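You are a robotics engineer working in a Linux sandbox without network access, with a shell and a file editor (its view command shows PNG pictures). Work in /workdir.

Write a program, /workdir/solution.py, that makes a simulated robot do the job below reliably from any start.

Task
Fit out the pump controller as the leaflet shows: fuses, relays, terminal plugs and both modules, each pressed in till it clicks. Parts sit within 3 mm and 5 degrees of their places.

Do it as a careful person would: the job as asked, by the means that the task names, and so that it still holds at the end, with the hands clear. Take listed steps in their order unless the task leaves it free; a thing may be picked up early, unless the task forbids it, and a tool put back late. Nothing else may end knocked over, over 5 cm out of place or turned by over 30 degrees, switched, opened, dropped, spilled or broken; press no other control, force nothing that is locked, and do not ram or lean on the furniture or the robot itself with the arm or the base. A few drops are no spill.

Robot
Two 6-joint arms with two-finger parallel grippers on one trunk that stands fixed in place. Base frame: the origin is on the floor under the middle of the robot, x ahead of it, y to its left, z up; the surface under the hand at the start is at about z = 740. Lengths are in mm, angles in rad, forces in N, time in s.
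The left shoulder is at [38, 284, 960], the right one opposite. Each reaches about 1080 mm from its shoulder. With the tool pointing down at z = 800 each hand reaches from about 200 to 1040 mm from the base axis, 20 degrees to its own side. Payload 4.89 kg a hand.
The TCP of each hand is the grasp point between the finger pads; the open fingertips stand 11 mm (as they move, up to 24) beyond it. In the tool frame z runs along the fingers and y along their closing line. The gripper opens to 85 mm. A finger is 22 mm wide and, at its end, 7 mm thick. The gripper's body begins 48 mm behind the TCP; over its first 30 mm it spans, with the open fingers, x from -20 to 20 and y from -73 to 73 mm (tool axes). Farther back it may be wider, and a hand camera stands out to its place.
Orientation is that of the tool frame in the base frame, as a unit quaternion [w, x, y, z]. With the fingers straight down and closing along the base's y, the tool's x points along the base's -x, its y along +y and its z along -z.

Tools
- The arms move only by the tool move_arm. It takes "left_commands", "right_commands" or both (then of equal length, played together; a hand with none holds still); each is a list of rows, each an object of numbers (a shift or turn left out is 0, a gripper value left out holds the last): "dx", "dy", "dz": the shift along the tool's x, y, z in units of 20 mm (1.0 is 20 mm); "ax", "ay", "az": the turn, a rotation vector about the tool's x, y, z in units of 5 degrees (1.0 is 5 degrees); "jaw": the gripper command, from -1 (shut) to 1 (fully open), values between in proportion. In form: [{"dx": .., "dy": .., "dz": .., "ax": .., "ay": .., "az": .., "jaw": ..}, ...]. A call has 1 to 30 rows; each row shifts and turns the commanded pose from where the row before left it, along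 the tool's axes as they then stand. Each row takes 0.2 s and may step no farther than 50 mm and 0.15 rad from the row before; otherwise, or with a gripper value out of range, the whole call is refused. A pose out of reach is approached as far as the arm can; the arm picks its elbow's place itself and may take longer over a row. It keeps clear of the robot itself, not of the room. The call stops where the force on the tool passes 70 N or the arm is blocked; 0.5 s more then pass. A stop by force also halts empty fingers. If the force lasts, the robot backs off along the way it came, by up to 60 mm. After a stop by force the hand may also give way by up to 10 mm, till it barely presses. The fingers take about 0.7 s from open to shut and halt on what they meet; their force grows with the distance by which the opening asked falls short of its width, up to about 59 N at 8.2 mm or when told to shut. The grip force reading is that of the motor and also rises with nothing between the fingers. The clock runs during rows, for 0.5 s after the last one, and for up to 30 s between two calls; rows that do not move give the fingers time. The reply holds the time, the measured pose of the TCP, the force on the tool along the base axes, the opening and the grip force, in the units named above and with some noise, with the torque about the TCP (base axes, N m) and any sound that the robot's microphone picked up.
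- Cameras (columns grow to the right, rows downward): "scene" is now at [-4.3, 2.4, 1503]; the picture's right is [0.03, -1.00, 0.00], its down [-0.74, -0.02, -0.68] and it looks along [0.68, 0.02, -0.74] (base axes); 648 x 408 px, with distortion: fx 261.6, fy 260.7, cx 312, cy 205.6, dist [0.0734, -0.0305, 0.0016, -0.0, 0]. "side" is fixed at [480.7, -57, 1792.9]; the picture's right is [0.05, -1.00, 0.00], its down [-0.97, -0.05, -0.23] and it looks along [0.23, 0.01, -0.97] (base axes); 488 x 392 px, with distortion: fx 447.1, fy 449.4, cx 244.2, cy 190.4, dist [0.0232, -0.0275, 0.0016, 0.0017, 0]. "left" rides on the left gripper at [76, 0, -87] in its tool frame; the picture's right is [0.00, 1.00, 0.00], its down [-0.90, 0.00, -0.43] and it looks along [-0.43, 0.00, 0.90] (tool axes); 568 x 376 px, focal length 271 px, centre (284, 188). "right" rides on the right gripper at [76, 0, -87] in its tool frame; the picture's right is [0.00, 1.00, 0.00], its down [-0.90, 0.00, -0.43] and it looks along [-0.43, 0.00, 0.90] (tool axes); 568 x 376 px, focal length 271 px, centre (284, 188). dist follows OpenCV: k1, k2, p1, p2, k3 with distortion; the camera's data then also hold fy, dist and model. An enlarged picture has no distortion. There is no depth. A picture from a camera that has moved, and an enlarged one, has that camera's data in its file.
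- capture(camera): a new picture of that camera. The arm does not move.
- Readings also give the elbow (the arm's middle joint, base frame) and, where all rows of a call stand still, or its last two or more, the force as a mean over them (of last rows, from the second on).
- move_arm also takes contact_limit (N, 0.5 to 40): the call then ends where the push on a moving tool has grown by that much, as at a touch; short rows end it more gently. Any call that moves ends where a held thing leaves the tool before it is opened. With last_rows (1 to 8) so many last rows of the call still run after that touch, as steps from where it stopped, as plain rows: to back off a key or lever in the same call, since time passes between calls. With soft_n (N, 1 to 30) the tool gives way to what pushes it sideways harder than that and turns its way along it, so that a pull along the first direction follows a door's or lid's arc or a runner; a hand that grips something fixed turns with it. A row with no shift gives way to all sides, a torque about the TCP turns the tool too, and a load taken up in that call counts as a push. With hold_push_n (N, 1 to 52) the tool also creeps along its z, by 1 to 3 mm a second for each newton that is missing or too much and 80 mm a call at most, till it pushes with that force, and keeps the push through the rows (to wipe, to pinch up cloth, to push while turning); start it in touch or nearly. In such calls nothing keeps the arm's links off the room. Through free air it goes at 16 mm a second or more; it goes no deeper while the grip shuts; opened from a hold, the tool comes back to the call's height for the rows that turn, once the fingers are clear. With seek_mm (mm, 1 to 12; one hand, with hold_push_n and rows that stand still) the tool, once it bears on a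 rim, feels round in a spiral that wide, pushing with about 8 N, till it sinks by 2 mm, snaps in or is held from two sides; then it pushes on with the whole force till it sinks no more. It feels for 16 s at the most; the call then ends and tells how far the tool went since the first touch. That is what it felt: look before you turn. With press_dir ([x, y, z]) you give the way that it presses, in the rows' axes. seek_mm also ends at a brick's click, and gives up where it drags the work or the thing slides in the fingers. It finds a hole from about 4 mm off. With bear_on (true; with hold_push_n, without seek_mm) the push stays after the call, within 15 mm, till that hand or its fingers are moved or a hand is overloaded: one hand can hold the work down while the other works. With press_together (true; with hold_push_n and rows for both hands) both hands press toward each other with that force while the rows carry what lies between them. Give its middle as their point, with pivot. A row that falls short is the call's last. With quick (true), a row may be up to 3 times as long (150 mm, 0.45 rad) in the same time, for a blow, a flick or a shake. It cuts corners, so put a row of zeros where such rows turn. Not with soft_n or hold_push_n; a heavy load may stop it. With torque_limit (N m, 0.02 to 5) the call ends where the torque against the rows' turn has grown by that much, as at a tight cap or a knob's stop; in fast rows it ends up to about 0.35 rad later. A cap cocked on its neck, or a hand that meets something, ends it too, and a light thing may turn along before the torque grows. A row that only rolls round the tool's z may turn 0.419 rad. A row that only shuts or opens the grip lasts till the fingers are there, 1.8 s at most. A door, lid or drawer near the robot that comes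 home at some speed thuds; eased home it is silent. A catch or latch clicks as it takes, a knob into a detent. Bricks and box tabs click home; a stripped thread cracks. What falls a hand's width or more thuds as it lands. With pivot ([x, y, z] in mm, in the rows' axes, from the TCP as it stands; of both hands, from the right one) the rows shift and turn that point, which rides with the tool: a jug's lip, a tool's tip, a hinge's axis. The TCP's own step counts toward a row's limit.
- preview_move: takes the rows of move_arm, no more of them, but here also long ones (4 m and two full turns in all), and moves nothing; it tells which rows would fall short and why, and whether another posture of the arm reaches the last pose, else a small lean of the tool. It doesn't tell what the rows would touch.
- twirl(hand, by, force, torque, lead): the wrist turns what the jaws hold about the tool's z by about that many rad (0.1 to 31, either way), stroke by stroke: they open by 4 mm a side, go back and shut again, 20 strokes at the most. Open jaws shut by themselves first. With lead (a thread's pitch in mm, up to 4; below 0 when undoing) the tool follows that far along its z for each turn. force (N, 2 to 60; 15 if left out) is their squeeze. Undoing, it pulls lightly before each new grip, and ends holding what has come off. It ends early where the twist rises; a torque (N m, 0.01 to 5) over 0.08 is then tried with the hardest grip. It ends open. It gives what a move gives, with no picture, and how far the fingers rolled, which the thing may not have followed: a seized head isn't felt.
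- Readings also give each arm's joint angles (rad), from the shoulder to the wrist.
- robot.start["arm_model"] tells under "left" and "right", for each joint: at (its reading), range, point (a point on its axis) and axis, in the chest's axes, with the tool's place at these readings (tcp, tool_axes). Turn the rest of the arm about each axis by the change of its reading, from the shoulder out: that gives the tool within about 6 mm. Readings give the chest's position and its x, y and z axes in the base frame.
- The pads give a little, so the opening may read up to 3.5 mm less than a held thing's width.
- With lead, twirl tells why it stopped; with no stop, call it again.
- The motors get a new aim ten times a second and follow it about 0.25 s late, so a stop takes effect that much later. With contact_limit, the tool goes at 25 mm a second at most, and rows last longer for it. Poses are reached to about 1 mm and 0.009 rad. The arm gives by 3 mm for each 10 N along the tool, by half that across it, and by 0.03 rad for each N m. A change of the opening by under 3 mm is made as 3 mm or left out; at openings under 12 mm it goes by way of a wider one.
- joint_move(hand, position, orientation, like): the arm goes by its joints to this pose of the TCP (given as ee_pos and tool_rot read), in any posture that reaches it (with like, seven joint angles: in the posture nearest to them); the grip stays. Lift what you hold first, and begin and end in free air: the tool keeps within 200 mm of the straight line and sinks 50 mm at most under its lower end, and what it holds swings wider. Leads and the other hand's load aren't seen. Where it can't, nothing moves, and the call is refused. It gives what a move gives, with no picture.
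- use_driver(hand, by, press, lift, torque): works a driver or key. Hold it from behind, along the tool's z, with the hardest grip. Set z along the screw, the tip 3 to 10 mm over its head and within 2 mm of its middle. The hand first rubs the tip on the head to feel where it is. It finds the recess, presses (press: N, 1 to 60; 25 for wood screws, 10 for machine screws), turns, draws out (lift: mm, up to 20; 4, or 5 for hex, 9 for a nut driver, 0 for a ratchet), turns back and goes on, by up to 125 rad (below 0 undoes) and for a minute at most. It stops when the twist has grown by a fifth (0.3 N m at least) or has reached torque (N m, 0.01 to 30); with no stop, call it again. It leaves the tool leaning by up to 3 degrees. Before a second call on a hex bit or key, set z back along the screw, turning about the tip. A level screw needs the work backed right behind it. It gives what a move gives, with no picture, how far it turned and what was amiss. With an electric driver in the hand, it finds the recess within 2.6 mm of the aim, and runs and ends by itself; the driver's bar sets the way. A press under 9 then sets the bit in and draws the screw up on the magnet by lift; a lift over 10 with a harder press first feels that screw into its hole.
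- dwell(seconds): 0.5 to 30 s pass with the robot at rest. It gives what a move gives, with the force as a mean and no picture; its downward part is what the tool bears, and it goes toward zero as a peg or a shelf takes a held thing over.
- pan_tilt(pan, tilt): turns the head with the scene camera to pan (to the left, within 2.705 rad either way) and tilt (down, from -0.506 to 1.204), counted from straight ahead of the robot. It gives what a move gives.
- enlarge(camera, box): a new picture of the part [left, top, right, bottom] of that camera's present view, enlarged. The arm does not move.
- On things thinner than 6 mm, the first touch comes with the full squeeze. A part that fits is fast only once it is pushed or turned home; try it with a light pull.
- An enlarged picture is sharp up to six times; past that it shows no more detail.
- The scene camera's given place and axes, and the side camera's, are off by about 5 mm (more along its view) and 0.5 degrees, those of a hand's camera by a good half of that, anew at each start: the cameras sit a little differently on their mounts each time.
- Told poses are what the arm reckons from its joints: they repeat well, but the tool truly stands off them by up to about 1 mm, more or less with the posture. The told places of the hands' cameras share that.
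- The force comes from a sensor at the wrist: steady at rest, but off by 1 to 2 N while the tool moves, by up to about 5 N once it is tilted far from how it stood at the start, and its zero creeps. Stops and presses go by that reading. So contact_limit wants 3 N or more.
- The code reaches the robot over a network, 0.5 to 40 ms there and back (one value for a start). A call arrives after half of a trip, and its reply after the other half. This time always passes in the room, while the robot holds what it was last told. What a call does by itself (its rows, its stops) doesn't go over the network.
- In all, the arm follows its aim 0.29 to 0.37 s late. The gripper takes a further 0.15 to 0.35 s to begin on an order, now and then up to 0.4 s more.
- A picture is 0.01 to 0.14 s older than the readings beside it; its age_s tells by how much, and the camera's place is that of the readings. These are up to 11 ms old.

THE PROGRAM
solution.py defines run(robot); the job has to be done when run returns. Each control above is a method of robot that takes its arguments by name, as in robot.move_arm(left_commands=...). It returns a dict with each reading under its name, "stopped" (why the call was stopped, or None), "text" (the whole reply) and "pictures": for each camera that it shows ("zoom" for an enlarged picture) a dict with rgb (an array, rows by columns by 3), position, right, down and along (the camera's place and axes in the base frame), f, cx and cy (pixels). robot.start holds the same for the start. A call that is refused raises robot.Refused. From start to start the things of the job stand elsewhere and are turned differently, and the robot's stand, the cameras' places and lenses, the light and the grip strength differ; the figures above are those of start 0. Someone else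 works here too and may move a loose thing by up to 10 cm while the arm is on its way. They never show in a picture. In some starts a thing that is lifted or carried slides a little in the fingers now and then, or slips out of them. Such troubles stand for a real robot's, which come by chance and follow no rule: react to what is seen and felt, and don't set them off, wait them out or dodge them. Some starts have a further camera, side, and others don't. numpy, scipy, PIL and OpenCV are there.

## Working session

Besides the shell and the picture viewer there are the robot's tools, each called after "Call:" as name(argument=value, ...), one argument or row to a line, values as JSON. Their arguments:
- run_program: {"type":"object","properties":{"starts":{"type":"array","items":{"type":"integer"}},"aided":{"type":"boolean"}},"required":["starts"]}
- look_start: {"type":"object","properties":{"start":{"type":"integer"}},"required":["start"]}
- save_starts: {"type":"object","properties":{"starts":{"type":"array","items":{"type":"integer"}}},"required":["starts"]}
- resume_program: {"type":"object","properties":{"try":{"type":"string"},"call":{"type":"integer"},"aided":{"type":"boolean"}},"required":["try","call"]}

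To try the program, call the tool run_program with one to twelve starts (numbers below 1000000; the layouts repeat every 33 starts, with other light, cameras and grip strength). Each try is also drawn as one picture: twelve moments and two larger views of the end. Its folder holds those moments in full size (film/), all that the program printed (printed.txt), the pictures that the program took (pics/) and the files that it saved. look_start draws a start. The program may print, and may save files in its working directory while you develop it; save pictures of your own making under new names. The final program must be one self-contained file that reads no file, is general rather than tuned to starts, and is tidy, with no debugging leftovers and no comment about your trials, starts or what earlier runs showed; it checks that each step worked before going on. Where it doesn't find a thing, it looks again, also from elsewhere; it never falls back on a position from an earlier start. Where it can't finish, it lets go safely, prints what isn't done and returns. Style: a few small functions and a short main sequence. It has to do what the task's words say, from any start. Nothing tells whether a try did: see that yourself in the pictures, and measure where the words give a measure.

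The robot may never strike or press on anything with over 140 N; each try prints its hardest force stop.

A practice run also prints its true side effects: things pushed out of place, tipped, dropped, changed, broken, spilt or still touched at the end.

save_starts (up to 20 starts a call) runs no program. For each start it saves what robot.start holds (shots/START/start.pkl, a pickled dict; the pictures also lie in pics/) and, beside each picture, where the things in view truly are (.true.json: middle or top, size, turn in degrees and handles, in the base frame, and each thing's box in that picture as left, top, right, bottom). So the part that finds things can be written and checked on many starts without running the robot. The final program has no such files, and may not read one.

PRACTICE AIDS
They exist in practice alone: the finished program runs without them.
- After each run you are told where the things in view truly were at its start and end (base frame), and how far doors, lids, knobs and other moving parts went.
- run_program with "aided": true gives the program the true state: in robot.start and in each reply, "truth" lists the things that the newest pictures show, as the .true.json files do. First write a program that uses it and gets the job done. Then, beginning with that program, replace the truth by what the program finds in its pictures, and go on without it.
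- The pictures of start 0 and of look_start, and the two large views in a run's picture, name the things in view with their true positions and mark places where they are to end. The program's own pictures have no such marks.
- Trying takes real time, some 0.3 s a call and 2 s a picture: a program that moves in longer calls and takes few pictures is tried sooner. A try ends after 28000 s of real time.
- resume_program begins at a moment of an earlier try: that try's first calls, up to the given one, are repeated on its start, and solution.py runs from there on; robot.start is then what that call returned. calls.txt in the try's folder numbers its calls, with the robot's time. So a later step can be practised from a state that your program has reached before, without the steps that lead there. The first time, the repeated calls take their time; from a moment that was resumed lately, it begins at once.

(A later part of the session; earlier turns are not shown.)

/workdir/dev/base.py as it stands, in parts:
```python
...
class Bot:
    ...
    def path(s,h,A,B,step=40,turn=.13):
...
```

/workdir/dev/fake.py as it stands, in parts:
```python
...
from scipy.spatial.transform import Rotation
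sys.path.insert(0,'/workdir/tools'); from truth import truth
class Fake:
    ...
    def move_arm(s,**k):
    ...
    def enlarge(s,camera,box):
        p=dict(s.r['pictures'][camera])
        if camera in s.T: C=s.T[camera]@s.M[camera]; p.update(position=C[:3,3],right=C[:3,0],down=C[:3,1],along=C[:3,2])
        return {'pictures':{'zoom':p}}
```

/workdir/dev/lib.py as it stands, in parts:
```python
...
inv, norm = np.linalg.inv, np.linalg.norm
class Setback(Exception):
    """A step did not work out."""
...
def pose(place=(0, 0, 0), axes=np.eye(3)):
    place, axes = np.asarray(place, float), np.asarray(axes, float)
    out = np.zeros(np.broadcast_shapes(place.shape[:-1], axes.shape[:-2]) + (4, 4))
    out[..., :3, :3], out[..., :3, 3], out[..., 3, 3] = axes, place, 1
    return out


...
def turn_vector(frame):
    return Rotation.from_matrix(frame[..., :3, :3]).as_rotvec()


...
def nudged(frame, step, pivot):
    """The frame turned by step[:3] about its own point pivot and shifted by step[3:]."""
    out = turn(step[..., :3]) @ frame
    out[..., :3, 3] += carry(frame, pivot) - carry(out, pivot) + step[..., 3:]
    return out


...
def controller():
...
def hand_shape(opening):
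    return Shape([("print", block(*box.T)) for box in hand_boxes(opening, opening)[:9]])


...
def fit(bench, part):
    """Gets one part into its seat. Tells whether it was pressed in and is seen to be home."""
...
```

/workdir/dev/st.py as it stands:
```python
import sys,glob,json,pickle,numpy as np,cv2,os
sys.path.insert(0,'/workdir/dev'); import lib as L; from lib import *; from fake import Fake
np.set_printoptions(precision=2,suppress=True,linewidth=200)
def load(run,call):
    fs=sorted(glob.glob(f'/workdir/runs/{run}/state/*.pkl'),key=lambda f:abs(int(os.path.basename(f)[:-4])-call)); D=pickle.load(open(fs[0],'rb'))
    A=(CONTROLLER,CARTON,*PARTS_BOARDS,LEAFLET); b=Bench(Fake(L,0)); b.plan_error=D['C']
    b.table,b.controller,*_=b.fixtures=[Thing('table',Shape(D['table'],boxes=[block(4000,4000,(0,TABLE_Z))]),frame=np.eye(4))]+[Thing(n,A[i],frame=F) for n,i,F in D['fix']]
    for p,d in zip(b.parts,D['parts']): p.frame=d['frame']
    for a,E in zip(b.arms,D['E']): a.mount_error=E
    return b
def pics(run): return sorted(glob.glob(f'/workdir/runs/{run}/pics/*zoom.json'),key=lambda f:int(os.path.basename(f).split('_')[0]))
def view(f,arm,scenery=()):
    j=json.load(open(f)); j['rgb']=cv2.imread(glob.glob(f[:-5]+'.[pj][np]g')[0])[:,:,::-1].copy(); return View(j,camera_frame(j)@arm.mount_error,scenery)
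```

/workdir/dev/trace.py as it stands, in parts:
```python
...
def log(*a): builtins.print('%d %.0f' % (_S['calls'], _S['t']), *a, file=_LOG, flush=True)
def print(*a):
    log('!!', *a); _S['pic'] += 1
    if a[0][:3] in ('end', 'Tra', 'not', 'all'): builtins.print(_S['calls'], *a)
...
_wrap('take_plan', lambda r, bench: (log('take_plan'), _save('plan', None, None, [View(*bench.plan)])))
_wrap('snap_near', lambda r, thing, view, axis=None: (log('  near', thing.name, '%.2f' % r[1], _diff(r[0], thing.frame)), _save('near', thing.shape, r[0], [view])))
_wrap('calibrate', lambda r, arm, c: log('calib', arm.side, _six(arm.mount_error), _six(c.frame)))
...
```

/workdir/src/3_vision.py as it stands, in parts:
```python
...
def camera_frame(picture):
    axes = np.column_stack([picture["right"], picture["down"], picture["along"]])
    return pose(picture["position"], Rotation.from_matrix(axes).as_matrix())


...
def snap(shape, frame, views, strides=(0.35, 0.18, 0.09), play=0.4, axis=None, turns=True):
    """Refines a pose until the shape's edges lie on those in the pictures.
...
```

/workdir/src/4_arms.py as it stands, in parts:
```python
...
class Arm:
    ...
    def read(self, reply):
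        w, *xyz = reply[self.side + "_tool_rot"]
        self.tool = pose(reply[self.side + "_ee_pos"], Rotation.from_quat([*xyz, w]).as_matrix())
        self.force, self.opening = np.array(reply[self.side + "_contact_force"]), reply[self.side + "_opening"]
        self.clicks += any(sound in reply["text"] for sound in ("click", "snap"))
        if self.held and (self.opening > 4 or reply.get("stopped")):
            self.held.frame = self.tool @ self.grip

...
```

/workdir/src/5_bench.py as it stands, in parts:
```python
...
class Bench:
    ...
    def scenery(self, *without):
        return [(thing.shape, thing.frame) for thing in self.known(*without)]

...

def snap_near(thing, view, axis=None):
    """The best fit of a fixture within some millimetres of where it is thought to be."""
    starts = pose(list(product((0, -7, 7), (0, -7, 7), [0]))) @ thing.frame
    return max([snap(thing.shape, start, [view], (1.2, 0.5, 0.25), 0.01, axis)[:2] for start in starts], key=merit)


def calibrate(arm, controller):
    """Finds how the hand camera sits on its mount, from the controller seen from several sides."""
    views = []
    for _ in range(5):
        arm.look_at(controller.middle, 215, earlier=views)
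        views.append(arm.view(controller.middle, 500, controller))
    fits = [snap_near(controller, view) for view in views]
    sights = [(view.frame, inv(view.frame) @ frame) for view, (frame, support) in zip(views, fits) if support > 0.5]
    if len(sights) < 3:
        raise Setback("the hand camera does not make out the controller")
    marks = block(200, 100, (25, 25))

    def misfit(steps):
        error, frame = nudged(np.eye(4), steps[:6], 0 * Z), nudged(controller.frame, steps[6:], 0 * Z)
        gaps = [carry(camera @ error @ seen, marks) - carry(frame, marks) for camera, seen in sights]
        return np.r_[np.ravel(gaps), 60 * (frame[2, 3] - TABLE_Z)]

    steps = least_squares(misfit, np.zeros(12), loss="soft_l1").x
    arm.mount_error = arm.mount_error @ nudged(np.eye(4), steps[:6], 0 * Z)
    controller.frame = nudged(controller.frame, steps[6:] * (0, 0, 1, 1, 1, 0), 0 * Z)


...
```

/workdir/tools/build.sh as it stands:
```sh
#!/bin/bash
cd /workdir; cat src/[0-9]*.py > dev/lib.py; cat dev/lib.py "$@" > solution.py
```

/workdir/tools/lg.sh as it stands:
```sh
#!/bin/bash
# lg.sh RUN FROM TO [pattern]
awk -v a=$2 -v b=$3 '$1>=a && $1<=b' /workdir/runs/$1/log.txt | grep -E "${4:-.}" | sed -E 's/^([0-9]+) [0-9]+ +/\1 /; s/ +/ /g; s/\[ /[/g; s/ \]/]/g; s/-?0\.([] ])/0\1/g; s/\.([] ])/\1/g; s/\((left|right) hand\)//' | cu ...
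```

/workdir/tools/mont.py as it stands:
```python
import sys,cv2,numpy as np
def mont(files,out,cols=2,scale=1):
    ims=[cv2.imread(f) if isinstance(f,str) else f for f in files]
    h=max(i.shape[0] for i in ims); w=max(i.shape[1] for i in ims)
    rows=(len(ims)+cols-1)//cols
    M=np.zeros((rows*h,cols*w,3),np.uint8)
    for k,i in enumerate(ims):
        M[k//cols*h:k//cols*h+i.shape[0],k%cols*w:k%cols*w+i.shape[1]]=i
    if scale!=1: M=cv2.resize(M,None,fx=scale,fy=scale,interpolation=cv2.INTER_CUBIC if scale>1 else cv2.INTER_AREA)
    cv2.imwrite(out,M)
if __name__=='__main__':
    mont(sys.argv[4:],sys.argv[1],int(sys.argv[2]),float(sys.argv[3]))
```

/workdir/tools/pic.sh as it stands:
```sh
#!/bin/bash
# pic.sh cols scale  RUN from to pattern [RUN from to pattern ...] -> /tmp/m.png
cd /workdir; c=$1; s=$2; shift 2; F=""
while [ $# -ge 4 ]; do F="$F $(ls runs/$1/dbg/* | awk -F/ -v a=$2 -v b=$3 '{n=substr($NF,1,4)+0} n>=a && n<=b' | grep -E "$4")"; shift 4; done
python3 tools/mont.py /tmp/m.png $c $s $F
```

View /tmp/m.png

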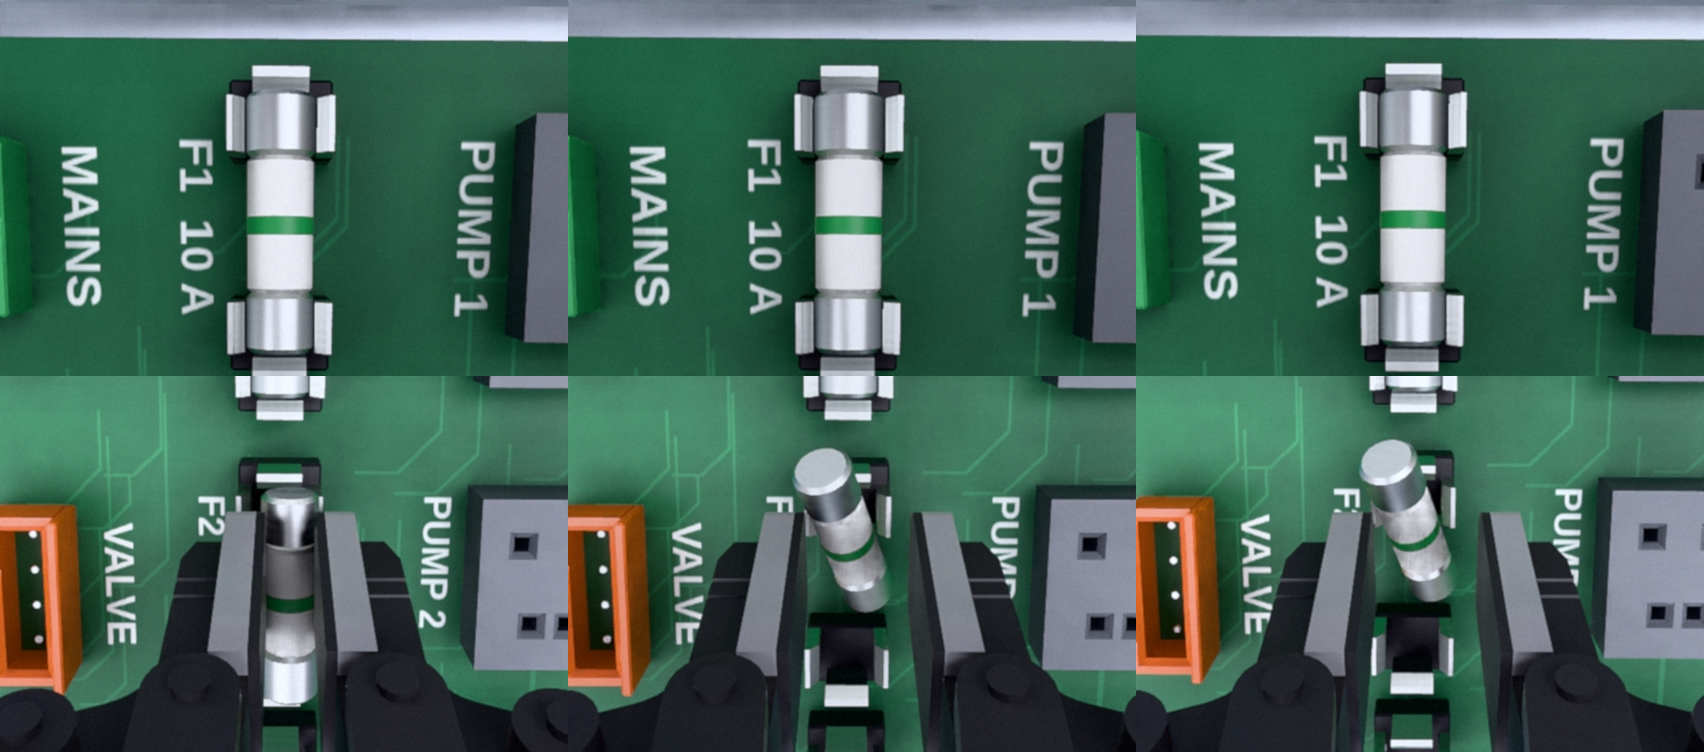

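```bash
cd /workdir && tools/lg.sh 018_start0 187 222 . 260; tools/lg.sh 018_start6 247 282 . 260; sed -n 205,216p runs/018_start0/calls.txt
```

```text
187 seat 0.82 [-0.2 -0.5 0.8 0 -0.3 0] 
187 inspect 0.84 [0.4 -0.5 1 7.6 0 -0.1] off [0.6 1 0.1]
187 FIT fuse True [0.6 0 1 7.6 0 -0.1]
187 PLAN fuse left w 10 [949.3 224.5 746.2] 0 > 0 seat cpu 65
188 mv l {} [550.4 6.7 834.7] F [-0.5 -1.3 3.4] op 18.0 
190 glance 0.78 [0.2 0.2 0.1] 0.78 [0.2 0.2 0 0 -0.3 0] 
195 mv l {} [949.6 224.7 767] F [0.6 -0.3 0] op 10.1 
199 grip 0.74 [-0.7 0.1 -0.5] 0.74 [-1.7 0.1 0.8 0 -1.1 0] MOVED
201 grip 0.74 [0 0 0] 0.74 [-0.9 0 1 0 -0.9 0] MOVED
202 seat 0.79 [0.2 0.7 0.9 -0.2 -0.1 -0.1] 
210 bear 8 - lat [0.7 0.1] 8.1/2 8.0/5 7.5/8 7.2/3 end [-0.1 0.2] Flat [-1.6 0.4] [-0.3 0] cop
211 mv l {} [588 -37.9 793.6] F [0.1 -0.2 2] op 17.6 
212 mv l {'contact_limit': 6} [587.8 -37.7 793.6] F [-1 0.7 0.8] op 17.6 stopped in row 3 : TOUCH
215 mv l {} [636.5 -17.7 836] F [1.8 -1.4 -18.1] op 18.0 
217 seat 0.26 [1.3 0 0.6 -1.8 0.7 -0.9] NOT SEEN
217 FIND fuse
218 mv l {} [590.8 3.8 847.1] F [-1 -0.3 -19.9] op 18.0 
220 find_part 1 0.46 [590.4 -58 838.7] up [0.9 0.4 0.1]
221 mv l {} [607.5 -15.8 907.5] F [-0.5 -1.1 -17.8] op 18.0 
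247 seat 0.77 [0.4 0.1 -0.7 -0.1 -0.1 -0.1] 
247 inspect 0.84 [0.2 0.2 0.8 0.1 2.2 -0.1] off [0.2 0.4 0.1]
247 FIT fuse True [-0.1 -0.2 0.4 -2.2 0.1 0]
247 PLAN fuse left w 10 [726.3 168.7 745.7] 0 > 0 seat cpu 72
248 mv l {} [828.5 169.8 845.8] F [-0.5 -0.8 -0.7] op 18.0 
250 glance 0.78 [-0.1 -0.1 0] 0.78 [0 -0.1 -0.1 0 0.1 -0.1] 
254 mv l {} [726.4 168.7 766.7] F [-0.2 -0.9 0] op 10.0 
258 grip 0.69 [-0.1 0.9 0] 0.68 [-0.6 0.7 0.7 0 -0.7 0] MOVED
260 grip 0.66 [0.2 0.8 0.1] 0.63 [13.9 0.8 -17.4 0 7.3 0] MOVED
261 seat 0.77 [0 0.2 0.3 0 -0.1 0] 
271 bear 8 - lat [0.6 -0.5] 6.7/4 6.7/6 6.6/8 6.4/11 6.4/4 end [-0.2 -0.6] Flat [-0.9 -2.8] [-0.2 -0.8] cop
272 mv l {} [838.6 115.4 794.5] F [7.5 -1.7 -2] op 18.0 
273 mv l {'contact_limit': 6} [836.7 115.7 794.4] F [0.2 -0.5 -0.6] op 18.8 stopped in row 3 : TOUCH
278 seat 0.32 [-0.4 3.4 -1.1 -3.7 -1.3 -2] NOT SEEN
278 FIND fuse
281 find_part 1 0.00 [894.4 133 745] up [0.1 -1 0.2]
282 find_part 1 0.27 [885.2 135.4 793.3] up [-0.8 -0.5 0.2]
205 376.1 s move_arm
206 377.1 s move_arm
207 378.1 s move_arm
208 379.1 s move_arm
209 380.2 s move_arm
210 381.2 s move_arm
211 382.6 s move_arm
212 383.7 s move_arm
213 385.7 s move_arm
214 385.7 s enlarge
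215 389.2 s move_arm
216 389.2 s enlarge
```

```bash
cd /workdir && cat > solution.py <<'EOF'
def run(robot):
    def pic(): robot.enlarge(camera='left',box=[209,180,359,280])
    def mv(rows,**k):
        r=robot.move_arm(left_commands=rows,**k); print(r['left_ee_pos'],r['left_contact_force'],r['left_opening'],r['stopped']); return r
    pic()
    for op in (24,30):
        mv([{'jaw':op/42.5-1},{'dx':0}]); pic()
        r=mv([{'dz':-0.25}]*3+[{'dx':0}],contact_limit=6); pic()
        if not r['stopped']: break
EOF
```

```text
(no output)
```

Call:
resume_program(
  try="018_start0",
  call=212,
)

```text
start 0: the program ran to its end; ended at 389 s after 9 calls; force stops 0; side effects: ctl base is still touched; ctl fuse3 is still touched; picture: runs/019_start0/film.png
truly, at the start (base frame, mm): pump controller middle [653.0, -34.0, 762.0], turned 0.0 degrees; pump relay middle [713.0, 300.0, 761.0], turned -113.0 degrees; pump fuse middle [685.0, 120.0, 745.0], turned 85.0 degrees; pump relay middle [917.0, 3.0, 751.0], turned -7.0 degrees; pump fuse middle [746.0, 83.0, 745.0], turned 36.0 degrees; pump relay middle [832.0, 161.0, 751.0], turned -40.0 degrees; pump fuse middle [949.0, 225.0, 745.0], turned 101.0 degrees; terminal plug middle [850.0, -283.0, 758.0], turned -146.0 degrees; terminal plug middle [717.0, -162.0, 748.0], turned -36.0 degrees; terminal plug middle [679.0, -287.0, 748.0], turned 38.0 degrees; network module middle [898.0, -266.0, 759.0], turned -88.0 degrees; display module middle [846.0, -388.0, 753.0], turned 60.0 degrees; parts board middle [709.0, 310.0, 751.0], turned -99.0 degrees
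truly, at the end (base frame, mm): pump controller middle [652.0, -34.0, 762.0], turned 0.0 degrees; pump relay middle [713.0, 300.0, 761.0], turned -113.0 degrees; pump fuse middle [532.0, -37.0, 767.0], turned 0.0 degrees; pump relay middle [917.0, 3.0, 751.0], turned -7.0 degrees; pump fuse middle [746.0, 83.0, 745.0], turned 36.0 degrees; pump relay middle [832.0, 161.0, 751.0], turned -40.0 degrees; pump fuse middle [587.0, -37.0, 773.0], turned 0.0 degrees; terminal plug middle [850.0, -283.0, 758.0], turned -146.0 degrees; terminal plug middle [717.0, -162.0, 748.0], turned -36.0 degrees; terminal plug middle [679.0, -287.0, 748.0], turned 38.0 degrees; network module middle [898.0, -266.0, 759.0], turned -88.0 degrees; display module middle [846.0, -388.0, 753.0], turned 60.0 degrees; parts board middle [800.0, -285.0, 751.0], turned -90.0 degrees; parts board middle [709.0, 310.0, 751.0], turned -99.0 degrees; stock carton middle [780.0, -530.0, 770.0], turned -92.0 degrees
[587.7, -37.5, 792.8] [0.0, -1.4, -2.1] 22.7 None
[586.9, -37.5, 792.7] [-2.5, 1.6, -1.3] 22.7 stopped in row 2 (left hand): the force on the tool changed by as much as was asked; the commanded pose now lies on the row's line, as far along as the tool got
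[587.0, -37.4, 791.2] [0.4, -0.3, -5.3] 30.2 None
[586.6, -37.9, 791.2] [-2.8, 0.1, -1.4] 30.2 stopped in row 2 (left hand): the force on the tool changed by as much as was asked; the commanded pose now lies on the row's line, as far along as the tool got
```

```bash
cd /workdir && python3 tools/mont.py /tmp/m.png 3 1 $(ls runs/019_start0/pics/*zoom.png | head -6)
```

```text
(no output)
```

View /tmp/m.png

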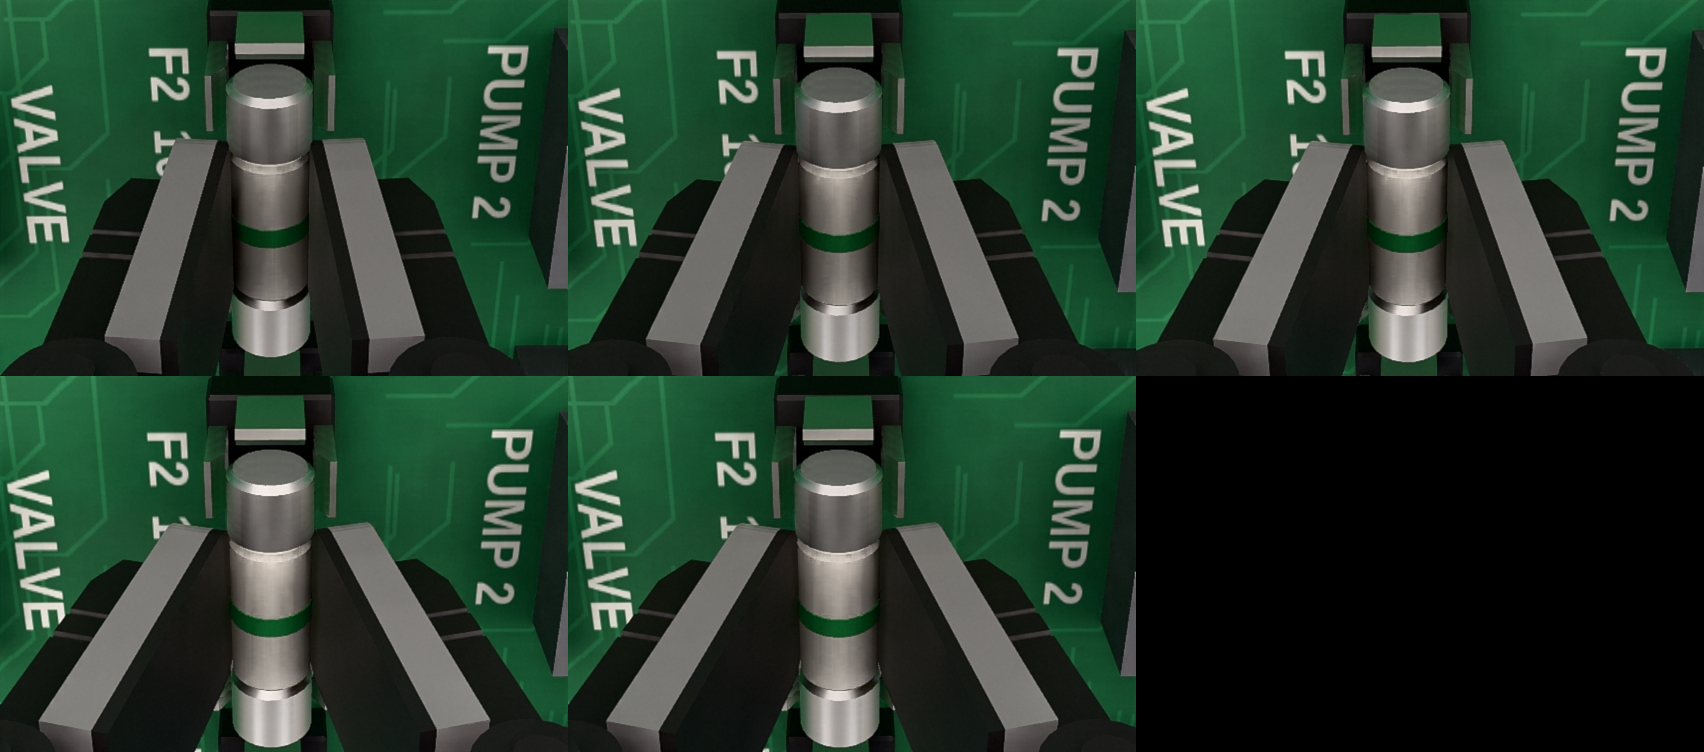

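```bash
cd /workdir && cat > solution.py <<'EOF'
def run(robot):
    def pic(): robot.enlarge(camera='left',box=[209,180,359,280])
    def mv(rows,**k):
        r=robot.move_arm(left_commands=rows,**k); print(r['left_ee_pos'],r['left_contact_force'],r['left_opening'],r['stopped']); return r
    mv([{'jaw':-1},{'dx':0}]); pic()
    for i in range(4): r=mv([{'dz':-0.075},{'dx':0}])
    pic()
    mv([{'jaw':18/42.5-1},{'dx':0}]); pic()
    r=mv([{'dz':-0.25}]*3+[{'dx':0}],contact_limit=6); pic()
EOF
```

```text
(no output)
```

Call:
resume_program(
  try="018_start0",
  call=212,
)

```text
start 0: the program ran to its end; ended at 394 s after 11 calls; force stops 0; side effects: none; picture: runs/020_start0/film.png
truly, at the start (base frame, mm): pump controller middle [653.0, -34.0, 762.0], turned 0.0 degrees; pump relay middle [713.0, 300.0, 761.0], turned -113.0 degrees; pump fuse middle [685.0, 120.0, 745.0], turned 85.0 degrees; pump relay middle [917.0, 3.0, 751.0], turned -7.0 degrees; pump fuse middle [746.0, 83.0, 745.0], turned 36.0 degrees; pump relay middle [832.0, 161.0, 751.0], turned -40.0 degrees; pump fuse middle [949.0, 225.0, 745.0], turned 101.0 degrees; terminal plug middle [850.0, -283.0, 758.0], turned -146.0 degrees; terminal plug middle [717.0, -162.0, 748.0], turned -36.0 degrees; terminal plug middle [679.0, -287.0, 748.0], turned 38.0 degrees; network module middle [898.0, -266.0, 759.0], turned -88.0 degrees; display module middle [846.0, -388.0, 753.0], turned 60.0 degrees; parts board middle [709.0, 310.0, 751.0], turned -99.0 degrees
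truly, at the end (base frame, mm): pump controller middle [652.0, -34.0, 762.0], turned 0.0 degrees; pump relay middle [713.0, 300.0, 761.0], turned -113.0 degrees; pump fuse middle [533.0, -37.0, 767.0], turned 0.0 degrees; pump relay middle [917.0, 3.0, 751.0], turned -7.0 degrees; pump fuse middle [746.0, 83.0, 745.0], turned 36.0 degrees; pump relay middle [832.0, 161.0, 751.0], turned -40.0 degrees; pump fuse middle [587.0, -37.0, 772.0], turned 0.0 degrees; terminal plug middle [850.0, -283.0, 758.0], turned -146.0 degrees; terminal plug middle [717.0, -162.0, 748.0], turned -36.0 degrees; terminal plug middle [679.0, -287.0, 748.0], turned 38.0 degrees; network module middle [898.0, -266.0, 759.0], turned -88.0 degrees; display module middle [846.0, -388.0, 753.0], turned 60.0 degrees; parts board middle [800.0, -285.0, 751.0], turned -90.0 degrees; parts board middle [709.0, 310.0, 751.0], turned -99.0 degrees; stock carton middle [780.0, -530.0, 770.0], turned -92.0 degrees
[587.3, -37.2, 794.3] [-1.0, 3.0, 2.1] 10.1 None
[587.3, -37.1, 794.4] [0.3, 0.1, -2.6] 10.1 None
[587.3, -37.1, 794.7] [0.5, -0.2, -5.1] 10.1 None
[586.8, -37.3, 796.5] [0.4, 0.2, -0.3] 10.1 None
[587.9, -37.3, 799.8] [0.0, 0.2, -0.5] 10.1 None
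[586.8, -37.4, 799.9] [0.5, 0.2, -0.1] 18.7 None
[587.2, -37.4, 814.8] [0.0, 0.1, 0.0] 18.7 None
```

```bash
cd /workdir; tools/lg.sh 018_start7 0 70 'near|calib' 200; for r in 018_start0 018_start4 018_start6 018_start8 018_start22 018_start30; do echo $r; tools/lg.sh $r 0 90 'near contr|calib' 200 | awk '{printf "%s | ", $0} END {print ""}' | sed 's/near controller //g' | cut -c1-700; done
```

```text
35 near controller 0.75 [11.3 1.2 -5.5 -0.2 -0.5 -0.3]
35 near controller 0.58 [15.4 -0.4 -5.9 0.6 -1.3 0.8]
35 near controller 0.49 [8.3 -2.5 -1 0 -5.1 -0.3]
35 near controller 0.51 [8 3.2 -5.7 -0.9 -3.8 1]
35 near controller 0.50 [8.7 2.2 -3.2 1.3 -5 0.3]
35 calib left [-7.3 2.1 -5.3 0.5 2.6 -3.2] [785.9 -1.4 740 0 0 -85.6]
46 near controller 0.70 [5.5 1 1 2 -0.3 -3.6]
46 near controller 0.78 [1.1 1 3.8 -0.1 0.3 -4.4]
46 near controller 0.64 [4.5 -1.3 1.7 0.4 1.1 -2.7]
46 near controller 0.84 [2.6 4.2 3.8 0.3 -0.1 -4.2]
46 near controller 0.66 [3.9 1.8 3.7 0.2 -1.4 -3.6]
46 calib right [1.1 -1.6 3.5 -0.3 0.1 0.1] [789.5 -0.1 740 0 0 -89.4]
48 near carton 0.78 [-4 -5.8 0 0 0 -0.2]
50 near carton 0.79 [2.9 -7.2 0 0 0 -1.2]
52 near parts board 0.79 [-1 -4.9 0 0 0 -1]
55 near parts board 0.69 [7.6 5.4 0 0 0 2.5]
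57 near carton 0.80 [11.9 3.7 0 0 0 3.2]
59 near carton 0.77 [3.2 5.2 0 0 0 1.7]
018_start0
29 0.84 [-5.5 -3 2.8 0 0.1 -0.2] | 29 0.79 [-2 -3.1 3.4 -0.1 0 -0.3] | 29 0.81 [-6.3 -5.7 1.1 0.1 0.1 -0.3] | 29 0.77 [-4.4 -3.9 3.7 0 0.1 -0.3] | 29 0.80 [-1.1 -1.4 0.2 0.2 0.3 -0.2] | 29 calib left [2.5 -0.2 2.8 0 -0.1 0.1] [652.8 -34.1 740 0 0 -0.2] | 40 0.84 [-3.5 0.9 -2.7 0.2 0.3 0.1] | 40 0.81 [1.3 2.6 -2.8 -0.1 0 0.1] | 40 0.75 [2.5 4.1 0.2 -0.2 -0.2 0] | 40 0.82 [2.4 -2.3 -3.3 -0.3 -0.2 0.2] | 40 0.75 [2.9 -4.5 1.2 0 -0.1 0] | 40 calib right [-3 -0.6 -2.5 0.1 -0.2 0.1] [653.2 -34.5 740 0 0 -0.3] | 
018_start4
30 0.86 [4.1 10.1 -0.8 0 0.3 0.2] | 30 0.82 [5.5 7.8 -1.5 0.2 0.2 0.1] | 30 0.83 [5.6 6.4 0.9 0 0 0] | 30 0.86 [8 10 -1.6 0 -0.2 0.1] | 30 0.80 [9.1 8.2 -0.8 -0.2 -0.2 0] | 30 calib left [1.4 0.5 -0.3 -0.1 0.2 0] [708.4 -51.3 740 0 0 175.7] | 41 0.77 [3 2.6 -5.7 -0.6 0.1 -0.3] | 41 0.74 [6.4 -1.7 -1.5 0 0 -0.3] | 41 0.70 [4 -0.8 -3.8 0.2 0.9 -0.1] | 41 0.76 [-5.8 2.1 -1.6 -0.1 -0.1 -0.3] | 41 0.70 [-2.9 -5.2 -3.2 0.5 -0.2 -0.2] | 41 calib right [2.7 -2.9 -5.7 -0.2 0.1 -0.5] [708.5 -51.3 740 0 0 175.9] | 
018_start6
35 0.83 [3.9 -1.4 -0.8 -0.1 -0.4 0.2] | 35 0.77 [4 -0.1 -0.5 0 -0.2 0.2] | 35 0.79 [3.2 -1.7 -1.3 0.1 0.8 0.1] | 35 0.82 [3.1 -1.8 -1.1 -0.1 -0.2 0.1] | 35 0.82 [2.2 -2.2 -0.7 0.2 0.9 0] | 35 calib left [0.5 0.5 -0.9 0 -0.4 0.6] [840.3 49.8 740 0 0 -90.4] | 46 0.82 [2 1.6 -9.5 0.4 -0.3 0.5] | 46 0.76 [6.6 -4.5 -5.8 -0.3 -0.1 0.4] | 46 0.74 [3.8 3.5 -8 0 0.1 0.3] | 46 0.79 [-2.2 -4.1 -9.3 0.1 0.2 0.3] | 46 0.80 [-4.2 4.6 -7.5 0.3 0.1 0.4] | 46 calib right [1.9 1.3 -9.6 0.1 0.1 0.3] [839.9 49 740 0 0 -90.3] | 
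018_start8
29 0.84 [-4.2 -0.5 1.9 -0.3 0 0] | 29 0.80 [-3 -3.3 0.7 0 -0.1 -0.1] | 29 0.74 [-1 -1.9 3.5 0.3 -0.1 0] | 29 0.83 [1.1 2.6 0.1 0 -0.1 -0.1] | 29 0.77 [2.6 -0.6 1.7 -0.1 -0.1 0] | 29 calib left [3 -0.7 1.9 0 0 0] [700.3 -24.2 740 0 0 -171.6] | 40 0.83 [-0.7 2.4 1.1 -0.4 -0.2 -0.2] | 40 0.81 [0.7 2.1 1.2 0 -0.2 -0.3] | 40 0.81 [1.8 0.2 1.8 -0.2 0.1 -0.2] | 40 0.82 [-0.1 -1.4 1 0.2 0 -0.3] | 40 0.74 [0.9 -0.4 1.5 0.3 0 -0.3] | 40 calib right [-1.2 -2.3 0.6 -0.1 0.1 -0.2] [700.5 -23.7 740 0 0 -171.7] | 
018_start22
30 0.86 [-2.6 -4.8 0.5 0 -0.2 -0.1] | 30 0.79 [-3.6 -4.7 0 0 0.1 -0.1] | 30 0.84 [-2.2 -5.5 -0.3 -0.1 0.4 -0.1] | 30 0.84 [-2.2 -4.7 0.5 0.1 0 -0.1] | 30 0.85 [-3.6 -4.7 -0.1 -0.1 -0.4 -0.1] | 30 calib left [-0.6 0.7 0.6 0 0.1 -0.2] [789.9 150.5 740 0 0 -90.1] | 41 0.81 [1.4 -1.3 -0.6 0 0 -0.1] | 41 0.80 [0.2 -0.6 -2.2 0.4 0.2 0.1] | 41 0.79 [-1.4 1.8 -1.8 0.2 0.2 0] | 41 0.77 [2.2 1.8 -0.2 -0.1 0.2 -0.1] | 41 0.81 [2.1 2 -0.4 -0.2 -0.1 -0.1] | 41 calib right [-0.8 3.2 -0.4 0.3 -0.2 0] [789.8 150.9 740 0 0 -90.2] | 
018_start30
34 0.84 [13.3 -3.3 -0.6 0.1 0 0.3] | 34 0.79 [12.5 -3.8 -0.7 -0.7 0.3 0.3] | 34 0.77 [10.7 -5.4 0 -0.8 0.5 0.1] | 34 0.83 [13.4 -6.7 -0.2 -0.7 -0.1 0.3] | 34 0.79 [12.4 -6 -1.5 -0.5 -0.1 0.3] | 34 calib left [-0.8 0.6 -0.3 -0.2 0.1 0.1] [695.4 -58.1 740 0 0 -12.6] | 45 0.78 [-0.4 0.6 -4.4 0.3 -0.2 0.3] | 45 0.76 [3.3 0.8 -3.2 -0.3 -0.2 0.1] | 45 0.70 [2.9 3.6 -2.3 -0.5 -0.2 0.3] | 45 0.77 [-1.7 -0.4 -4.2 0.2 0.1 0.1] | 45 0.70 [2.7 -2.2 -3.3 0.4 0.1 0] | 45 calib right [-2.5 0.1 -4.3 0 0.2 0.2] [696.4 -57.9 740 0 0 -12.5] | 
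```

```bash
cd /workdir && tools/pic.sh 3 1 018_start7 0 45 near; ls runs/018_start7/dbg | head -20
```

```text
0025_plan0.jpg
0035_near0.jpg
0046_near0.jpg
0048_near0.jpg
0050_near0.jpg
0052_near0.jpg
0055_near0.jpg
0057_near0.jpg
0059_near0.jpg
0063_find0.jpg
0067_find0.jpg
0067_find1.jpg
0067_find2.jpg
0070_find0.jpg
0075_find0.jpg
0075_find1.jpg
0075_find2.jpg
0079_find0.jpg
0084_find0.jpg
0084_find1.jpg
```

View /tmp/m.png

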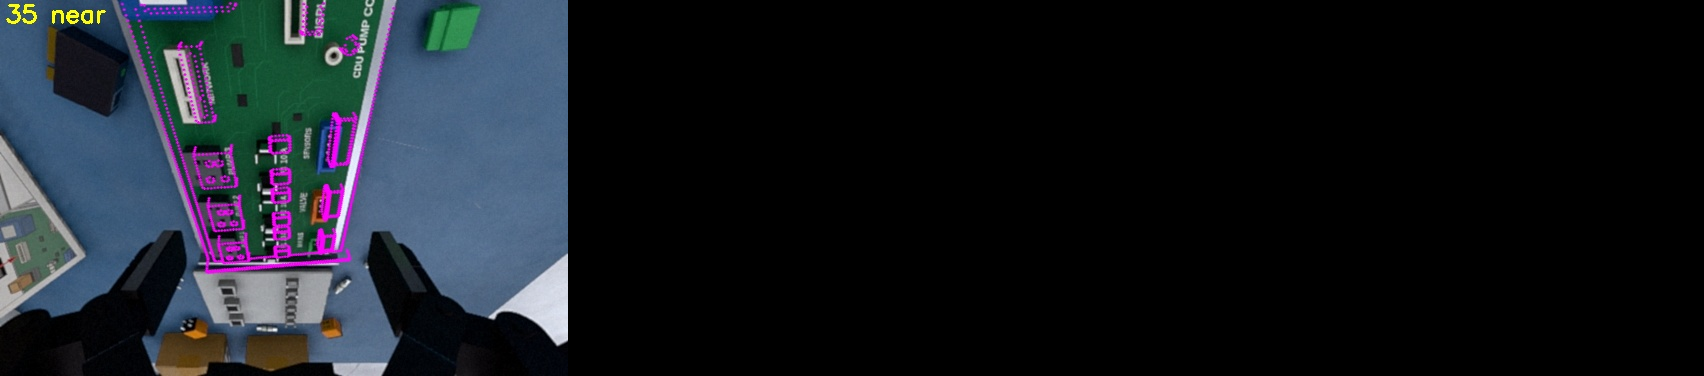

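```bash
cd /workdir && cat dev/fake.py | head -60; cat > /tmp/e.py <<'EOF'
import sys; sys.path.insert(0,'/workdir/tools'); from sub import *
p='/workdir/src/5_bench.py'
fun(p,'snap_near','''
def snap_near(thing, view, axis=None):
    """The best fit of a fixture within two centimetres or so of where it is thought to be."""
    shifts = np.array(list(product(range(-21, 22, 7), range(-21, 22, 7), [0])))
    starts = pose(shifts[norm(shifts, axis=1) < 23]) @ thing.frame
    fits = sorted([snap(thing.shape, start, [view], (1.2, 0.5), 0.01, axis) for start in starts], key=merit)
    return max([snap(thing.shape, fit[0], [view], (0.8, 0.4, 0.25), 0.01, axis)[:2] for fit in fits[-4:]], key=merit)
''')
sub(p,'''zip(views, fits) if support > 0.5]''','''zip(views, fits) if support > 0.6]''',
'''    steps = least_squares(misfit, np.zeros(12), loss="soft_l1").x
''','''    steps = least_squares(misfit, np.zeros(12), loss="soft_l1").x
    if np.median(abs(misfit(steps))) > 1:
        raise Setback("the hand camera's views do not agree")
''')
EOF
python3 /tmp/e.py; tools/build.sh dev/trace.py
cat > dev/tcal.py <<'EOF'
from st import *
import time,re
for run in sys.argv[1:]:
    b=load(run,0); true=b.controller.frame.copy(); log=open(f'/workdir/runs/{run}/log.txt').read()
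    for p in b.parts: p.frame=None
    P=[f for f in pics(run) if json.load(open(f))['position'][2]<1300][:10]
    for k,arm in enumerate(b.arms):
      old=arm.mount_error
      for trial in range(2):
        arm.mount_error=np.eye(4); a=np.random.uniform(0,6.3); b.controller.frame=nudged(true,np.r_[0,0,np.random.normal()*.015,16*np.cos(a),16*np.sin(a),0],0*Z)
        it=iter(P[5*k:5*k+5]); arm.look_at=lambda *a,**k:None
        def vw(*a):
            f=next(it); j=json.load(open(f)); tool=camera_frame(j)@inv(arm.mount)
            return view(f,arm,[*b.scenery(b.controller),(hand_shape(88),tool)])
        arm.view=vw; sup=[]; sn=L.snap_near; ls=L.least_squares; res=[]
        def w(*a): r=sn(*a); sup.append(r[1]); return r
        def w2(*a,**k): r=ls(*a,**k); res.append(np.median(abs(r.fun))); return r
        L.snap_near=w; L.least_squares=w2; t=time.time()
        try: calibrate(arm,b.controller)
        except Setback as e: print(e)
        L.snap_near=sn; L.least_squares=ls
        six=lambda T:np.r_[T[:3,3],np.degrees(turn_vector(T))]
        print(run,k,np.array(sup),six(arm.mount_error).round(1),'was',six(old).round(1),'res',np.array(res),'%.0fs'%(time.time()-t))
EOF
cd dev; (OMP_NUM_THREADS=1 python3 tcal.py 018_start7 018_start4 > /tmp/a.txt &  OMP_NUM_THREADS=1 python3 tcal.py 018_start6 018_start30 > /tmp/b.txt; wait); cat /tmp/a.txt /tmp/b.txt
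```

```text
import pickle,numpy as np,sys
from scipy.spatial.transform import Rotation
sys.path.insert(0,'/workdir/tools'); from truth import truth
class Fake:
    class Refused(Exception): pass
    def __init__(s,L,n):
        s.L=L; s.n=n; s.start=pickle.load(open(f'/workdir/shots/{n}/start.pkl','rb')); s.r=dict(s.start); s.t=0
        s.T={h:L.pose(s.r[h+'_ee_pos'],np.diag([-1.,1,-1])) for h in('left','right')}; s.M={h:L.inv(s.T[h])@L.camera_frame(s.r['pictures'][h]) for h in s.T}
    def move_arm(s,**k):
        for h in s.T:
            for r in k.get(h+'_commands',[]):
                d=np.array([r.get(a,0) for a in('dx','dy','dz')])*20; w=np.radians([5*r.get(a,0) for a in('ax','ay','az')])
                assert np.linalg.norm(d)<=50 and np.linalg.norm(w)<=.15
                s.T[h]=s.T[h]@s.L.pose(d)@s.L.turn(w); s.t+=.2
                if 'jaw' in r: s.r[h+'_opening']=(r['jaw']+1)*42.5
            s.r[h+'_ee_pos']=s.T[h][:3,3]; s.r[h+'_tool_rot']=np.roll(Rotation.from_matrix(s.T[h][:3,:3]).as_quat(),1)
        s.t+=.5; return s.r
    def pan_tilt(s,**k): return s.r
    def capture(s,camera): return dict(s.r,truth=truth(s.n))
    def enlarge(s,camera,box):
        p=dict(s.r['pictures'][camera])
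        if camera in s.T: C=s.T[camera]@s.M[camera]; p.update(position=C[:3,3],right=C[:3,0],down=C[:3,1],along=C[:3,2])
        return {'pictures':{'zoom':p}}
018_start7 0 [0.75 0.74 0.77 0.78 0.79] [ 4.   0.5 -5.3  0.1 -0.2 -0. ] was [-7.3  2.1 -5.3  0.5  2.6 -3.2] res [0.3] 13s
018_start7 0 [0.75 0.74 0.77 0.78 0.79] [ 4.   0.5 -5.3  0.1 -0.2 -0. ] was [-7.3  2.1 -5.3  0.5  2.6 -3.2] res [0.29] 12s
018_start7 1 [0.86 0.77 0.84 0.85 0.84] [ 1.4 -1.1  4.2 -0.2 -0.1 -0. ] was [ 1.1 -1.6  3.5 -0.3  0.1  0.1] res [0.17] 13s
018_start7 1 [0.86 0.77 0.82 0.85 0.84] [ 0.9 -1.3  4.2 -0.3  0.1 -0.3] was [ 1.1 -1.6  3.5 -0.3  0.1  0.1] res [0.19] 13s
018_start4 0 [0.86 0.82 0.83 0.86 0.8 ] [ 1.4  0.5 -0.3 -0.1  0.2 -0. ] was [ 1.4  0.5 -0.3 -0.1  0.2 -0. ] res [0.16] 13s
018_start4 0 [0.86 0.82 0.83 0.86 0.8 ] [ 1.4  0.5 -0.3 -0.1  0.2 -0. ] was [ 1.4  0.5 -0.3 -0.1  0.2 -0. ] res [0.16] 13s
018_start4 1 [0.77 0.74 0.71 0.76 0.7 ] [ 3.1 -2.5 -5.9 -0.2  0.  -0.2] was [ 2.7 -2.9 -5.7 -0.2  0.1 -0.5] res [0.24] 13s
018_start4 1 [0.77 0.74 0.71 0.76 0.7 ] [ 3.2 -2.5 -5.9 -0.2 -0.  -0.2] was [ 2.7 -2.9 -5.7 -0.2  0.1 -0.5] res [0.25] 14s
018_start6 0 [0.83 0.77 0.79 0.82 0.82] [ 0.5  0.6 -0.9 -0.  -0.4  0.6] was [ 0.5  0.5 -0.9 -0.  -0.4  0.6] res [0.21] 14s
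018_start6 0 [0.83 0.77 0.79 0.82 0.82] [ 0.5  0.6 -0.9  0.  -0.4  0.6] was [ 0.5  0.5 -0.9 -0.  -0.4  0.6] res [0.2] 14s
018_start6 1 [0.82 0.76 0.76 0.79 0.8 ] [ 1.5  1.3 -9.6  0.1  0.2  0.2] was [ 1.9  1.3 -9.6  0.1  0.1  0.3] res [0.19] 13s
018_start6 1 [0.81 0.76 0.76 0.79 0.8 ] [ 1.4  1.3 -9.5  0.1  0.2  0.3] was [ 1.9  1.3 -9.6  0.1  0.1  0.3] res [0.19] 13s
018_start30 0 [0.84 0.8  0.78 0.83 0.79] [-0.8  0.8 -0.3 -0.2  0.1  0. ] was [-0.8  0.6 -0.3 -0.2  0.1  0.1] res [0.16] 13s
018_start30 0 [0.84 0.8  0.77 0.83 0.79] [-0.7  1.1 -0.5 -0.1  0.   0.1] was [-0.8  0.6 -0.3 -0.2  0.1  0.1] res [0.11] 13s
018_start30 1 [0.78 0.76 0.7  0.77 0.7 ] [-2.4  0.  -4.3 -0.   0.2  0.2] was [-2.5  0.1 -4.3 -0.   0.2  0.2] res [0.15] 12s
018_start30 1 [0.78 0.76 0.7  0.77 0.7 ] [-2.4  0.  -4.3 -0.   0.2  0.2] was [-2.5  0.1 -4.3 -0.   0.2  0.2] res [0.14] 13s
```

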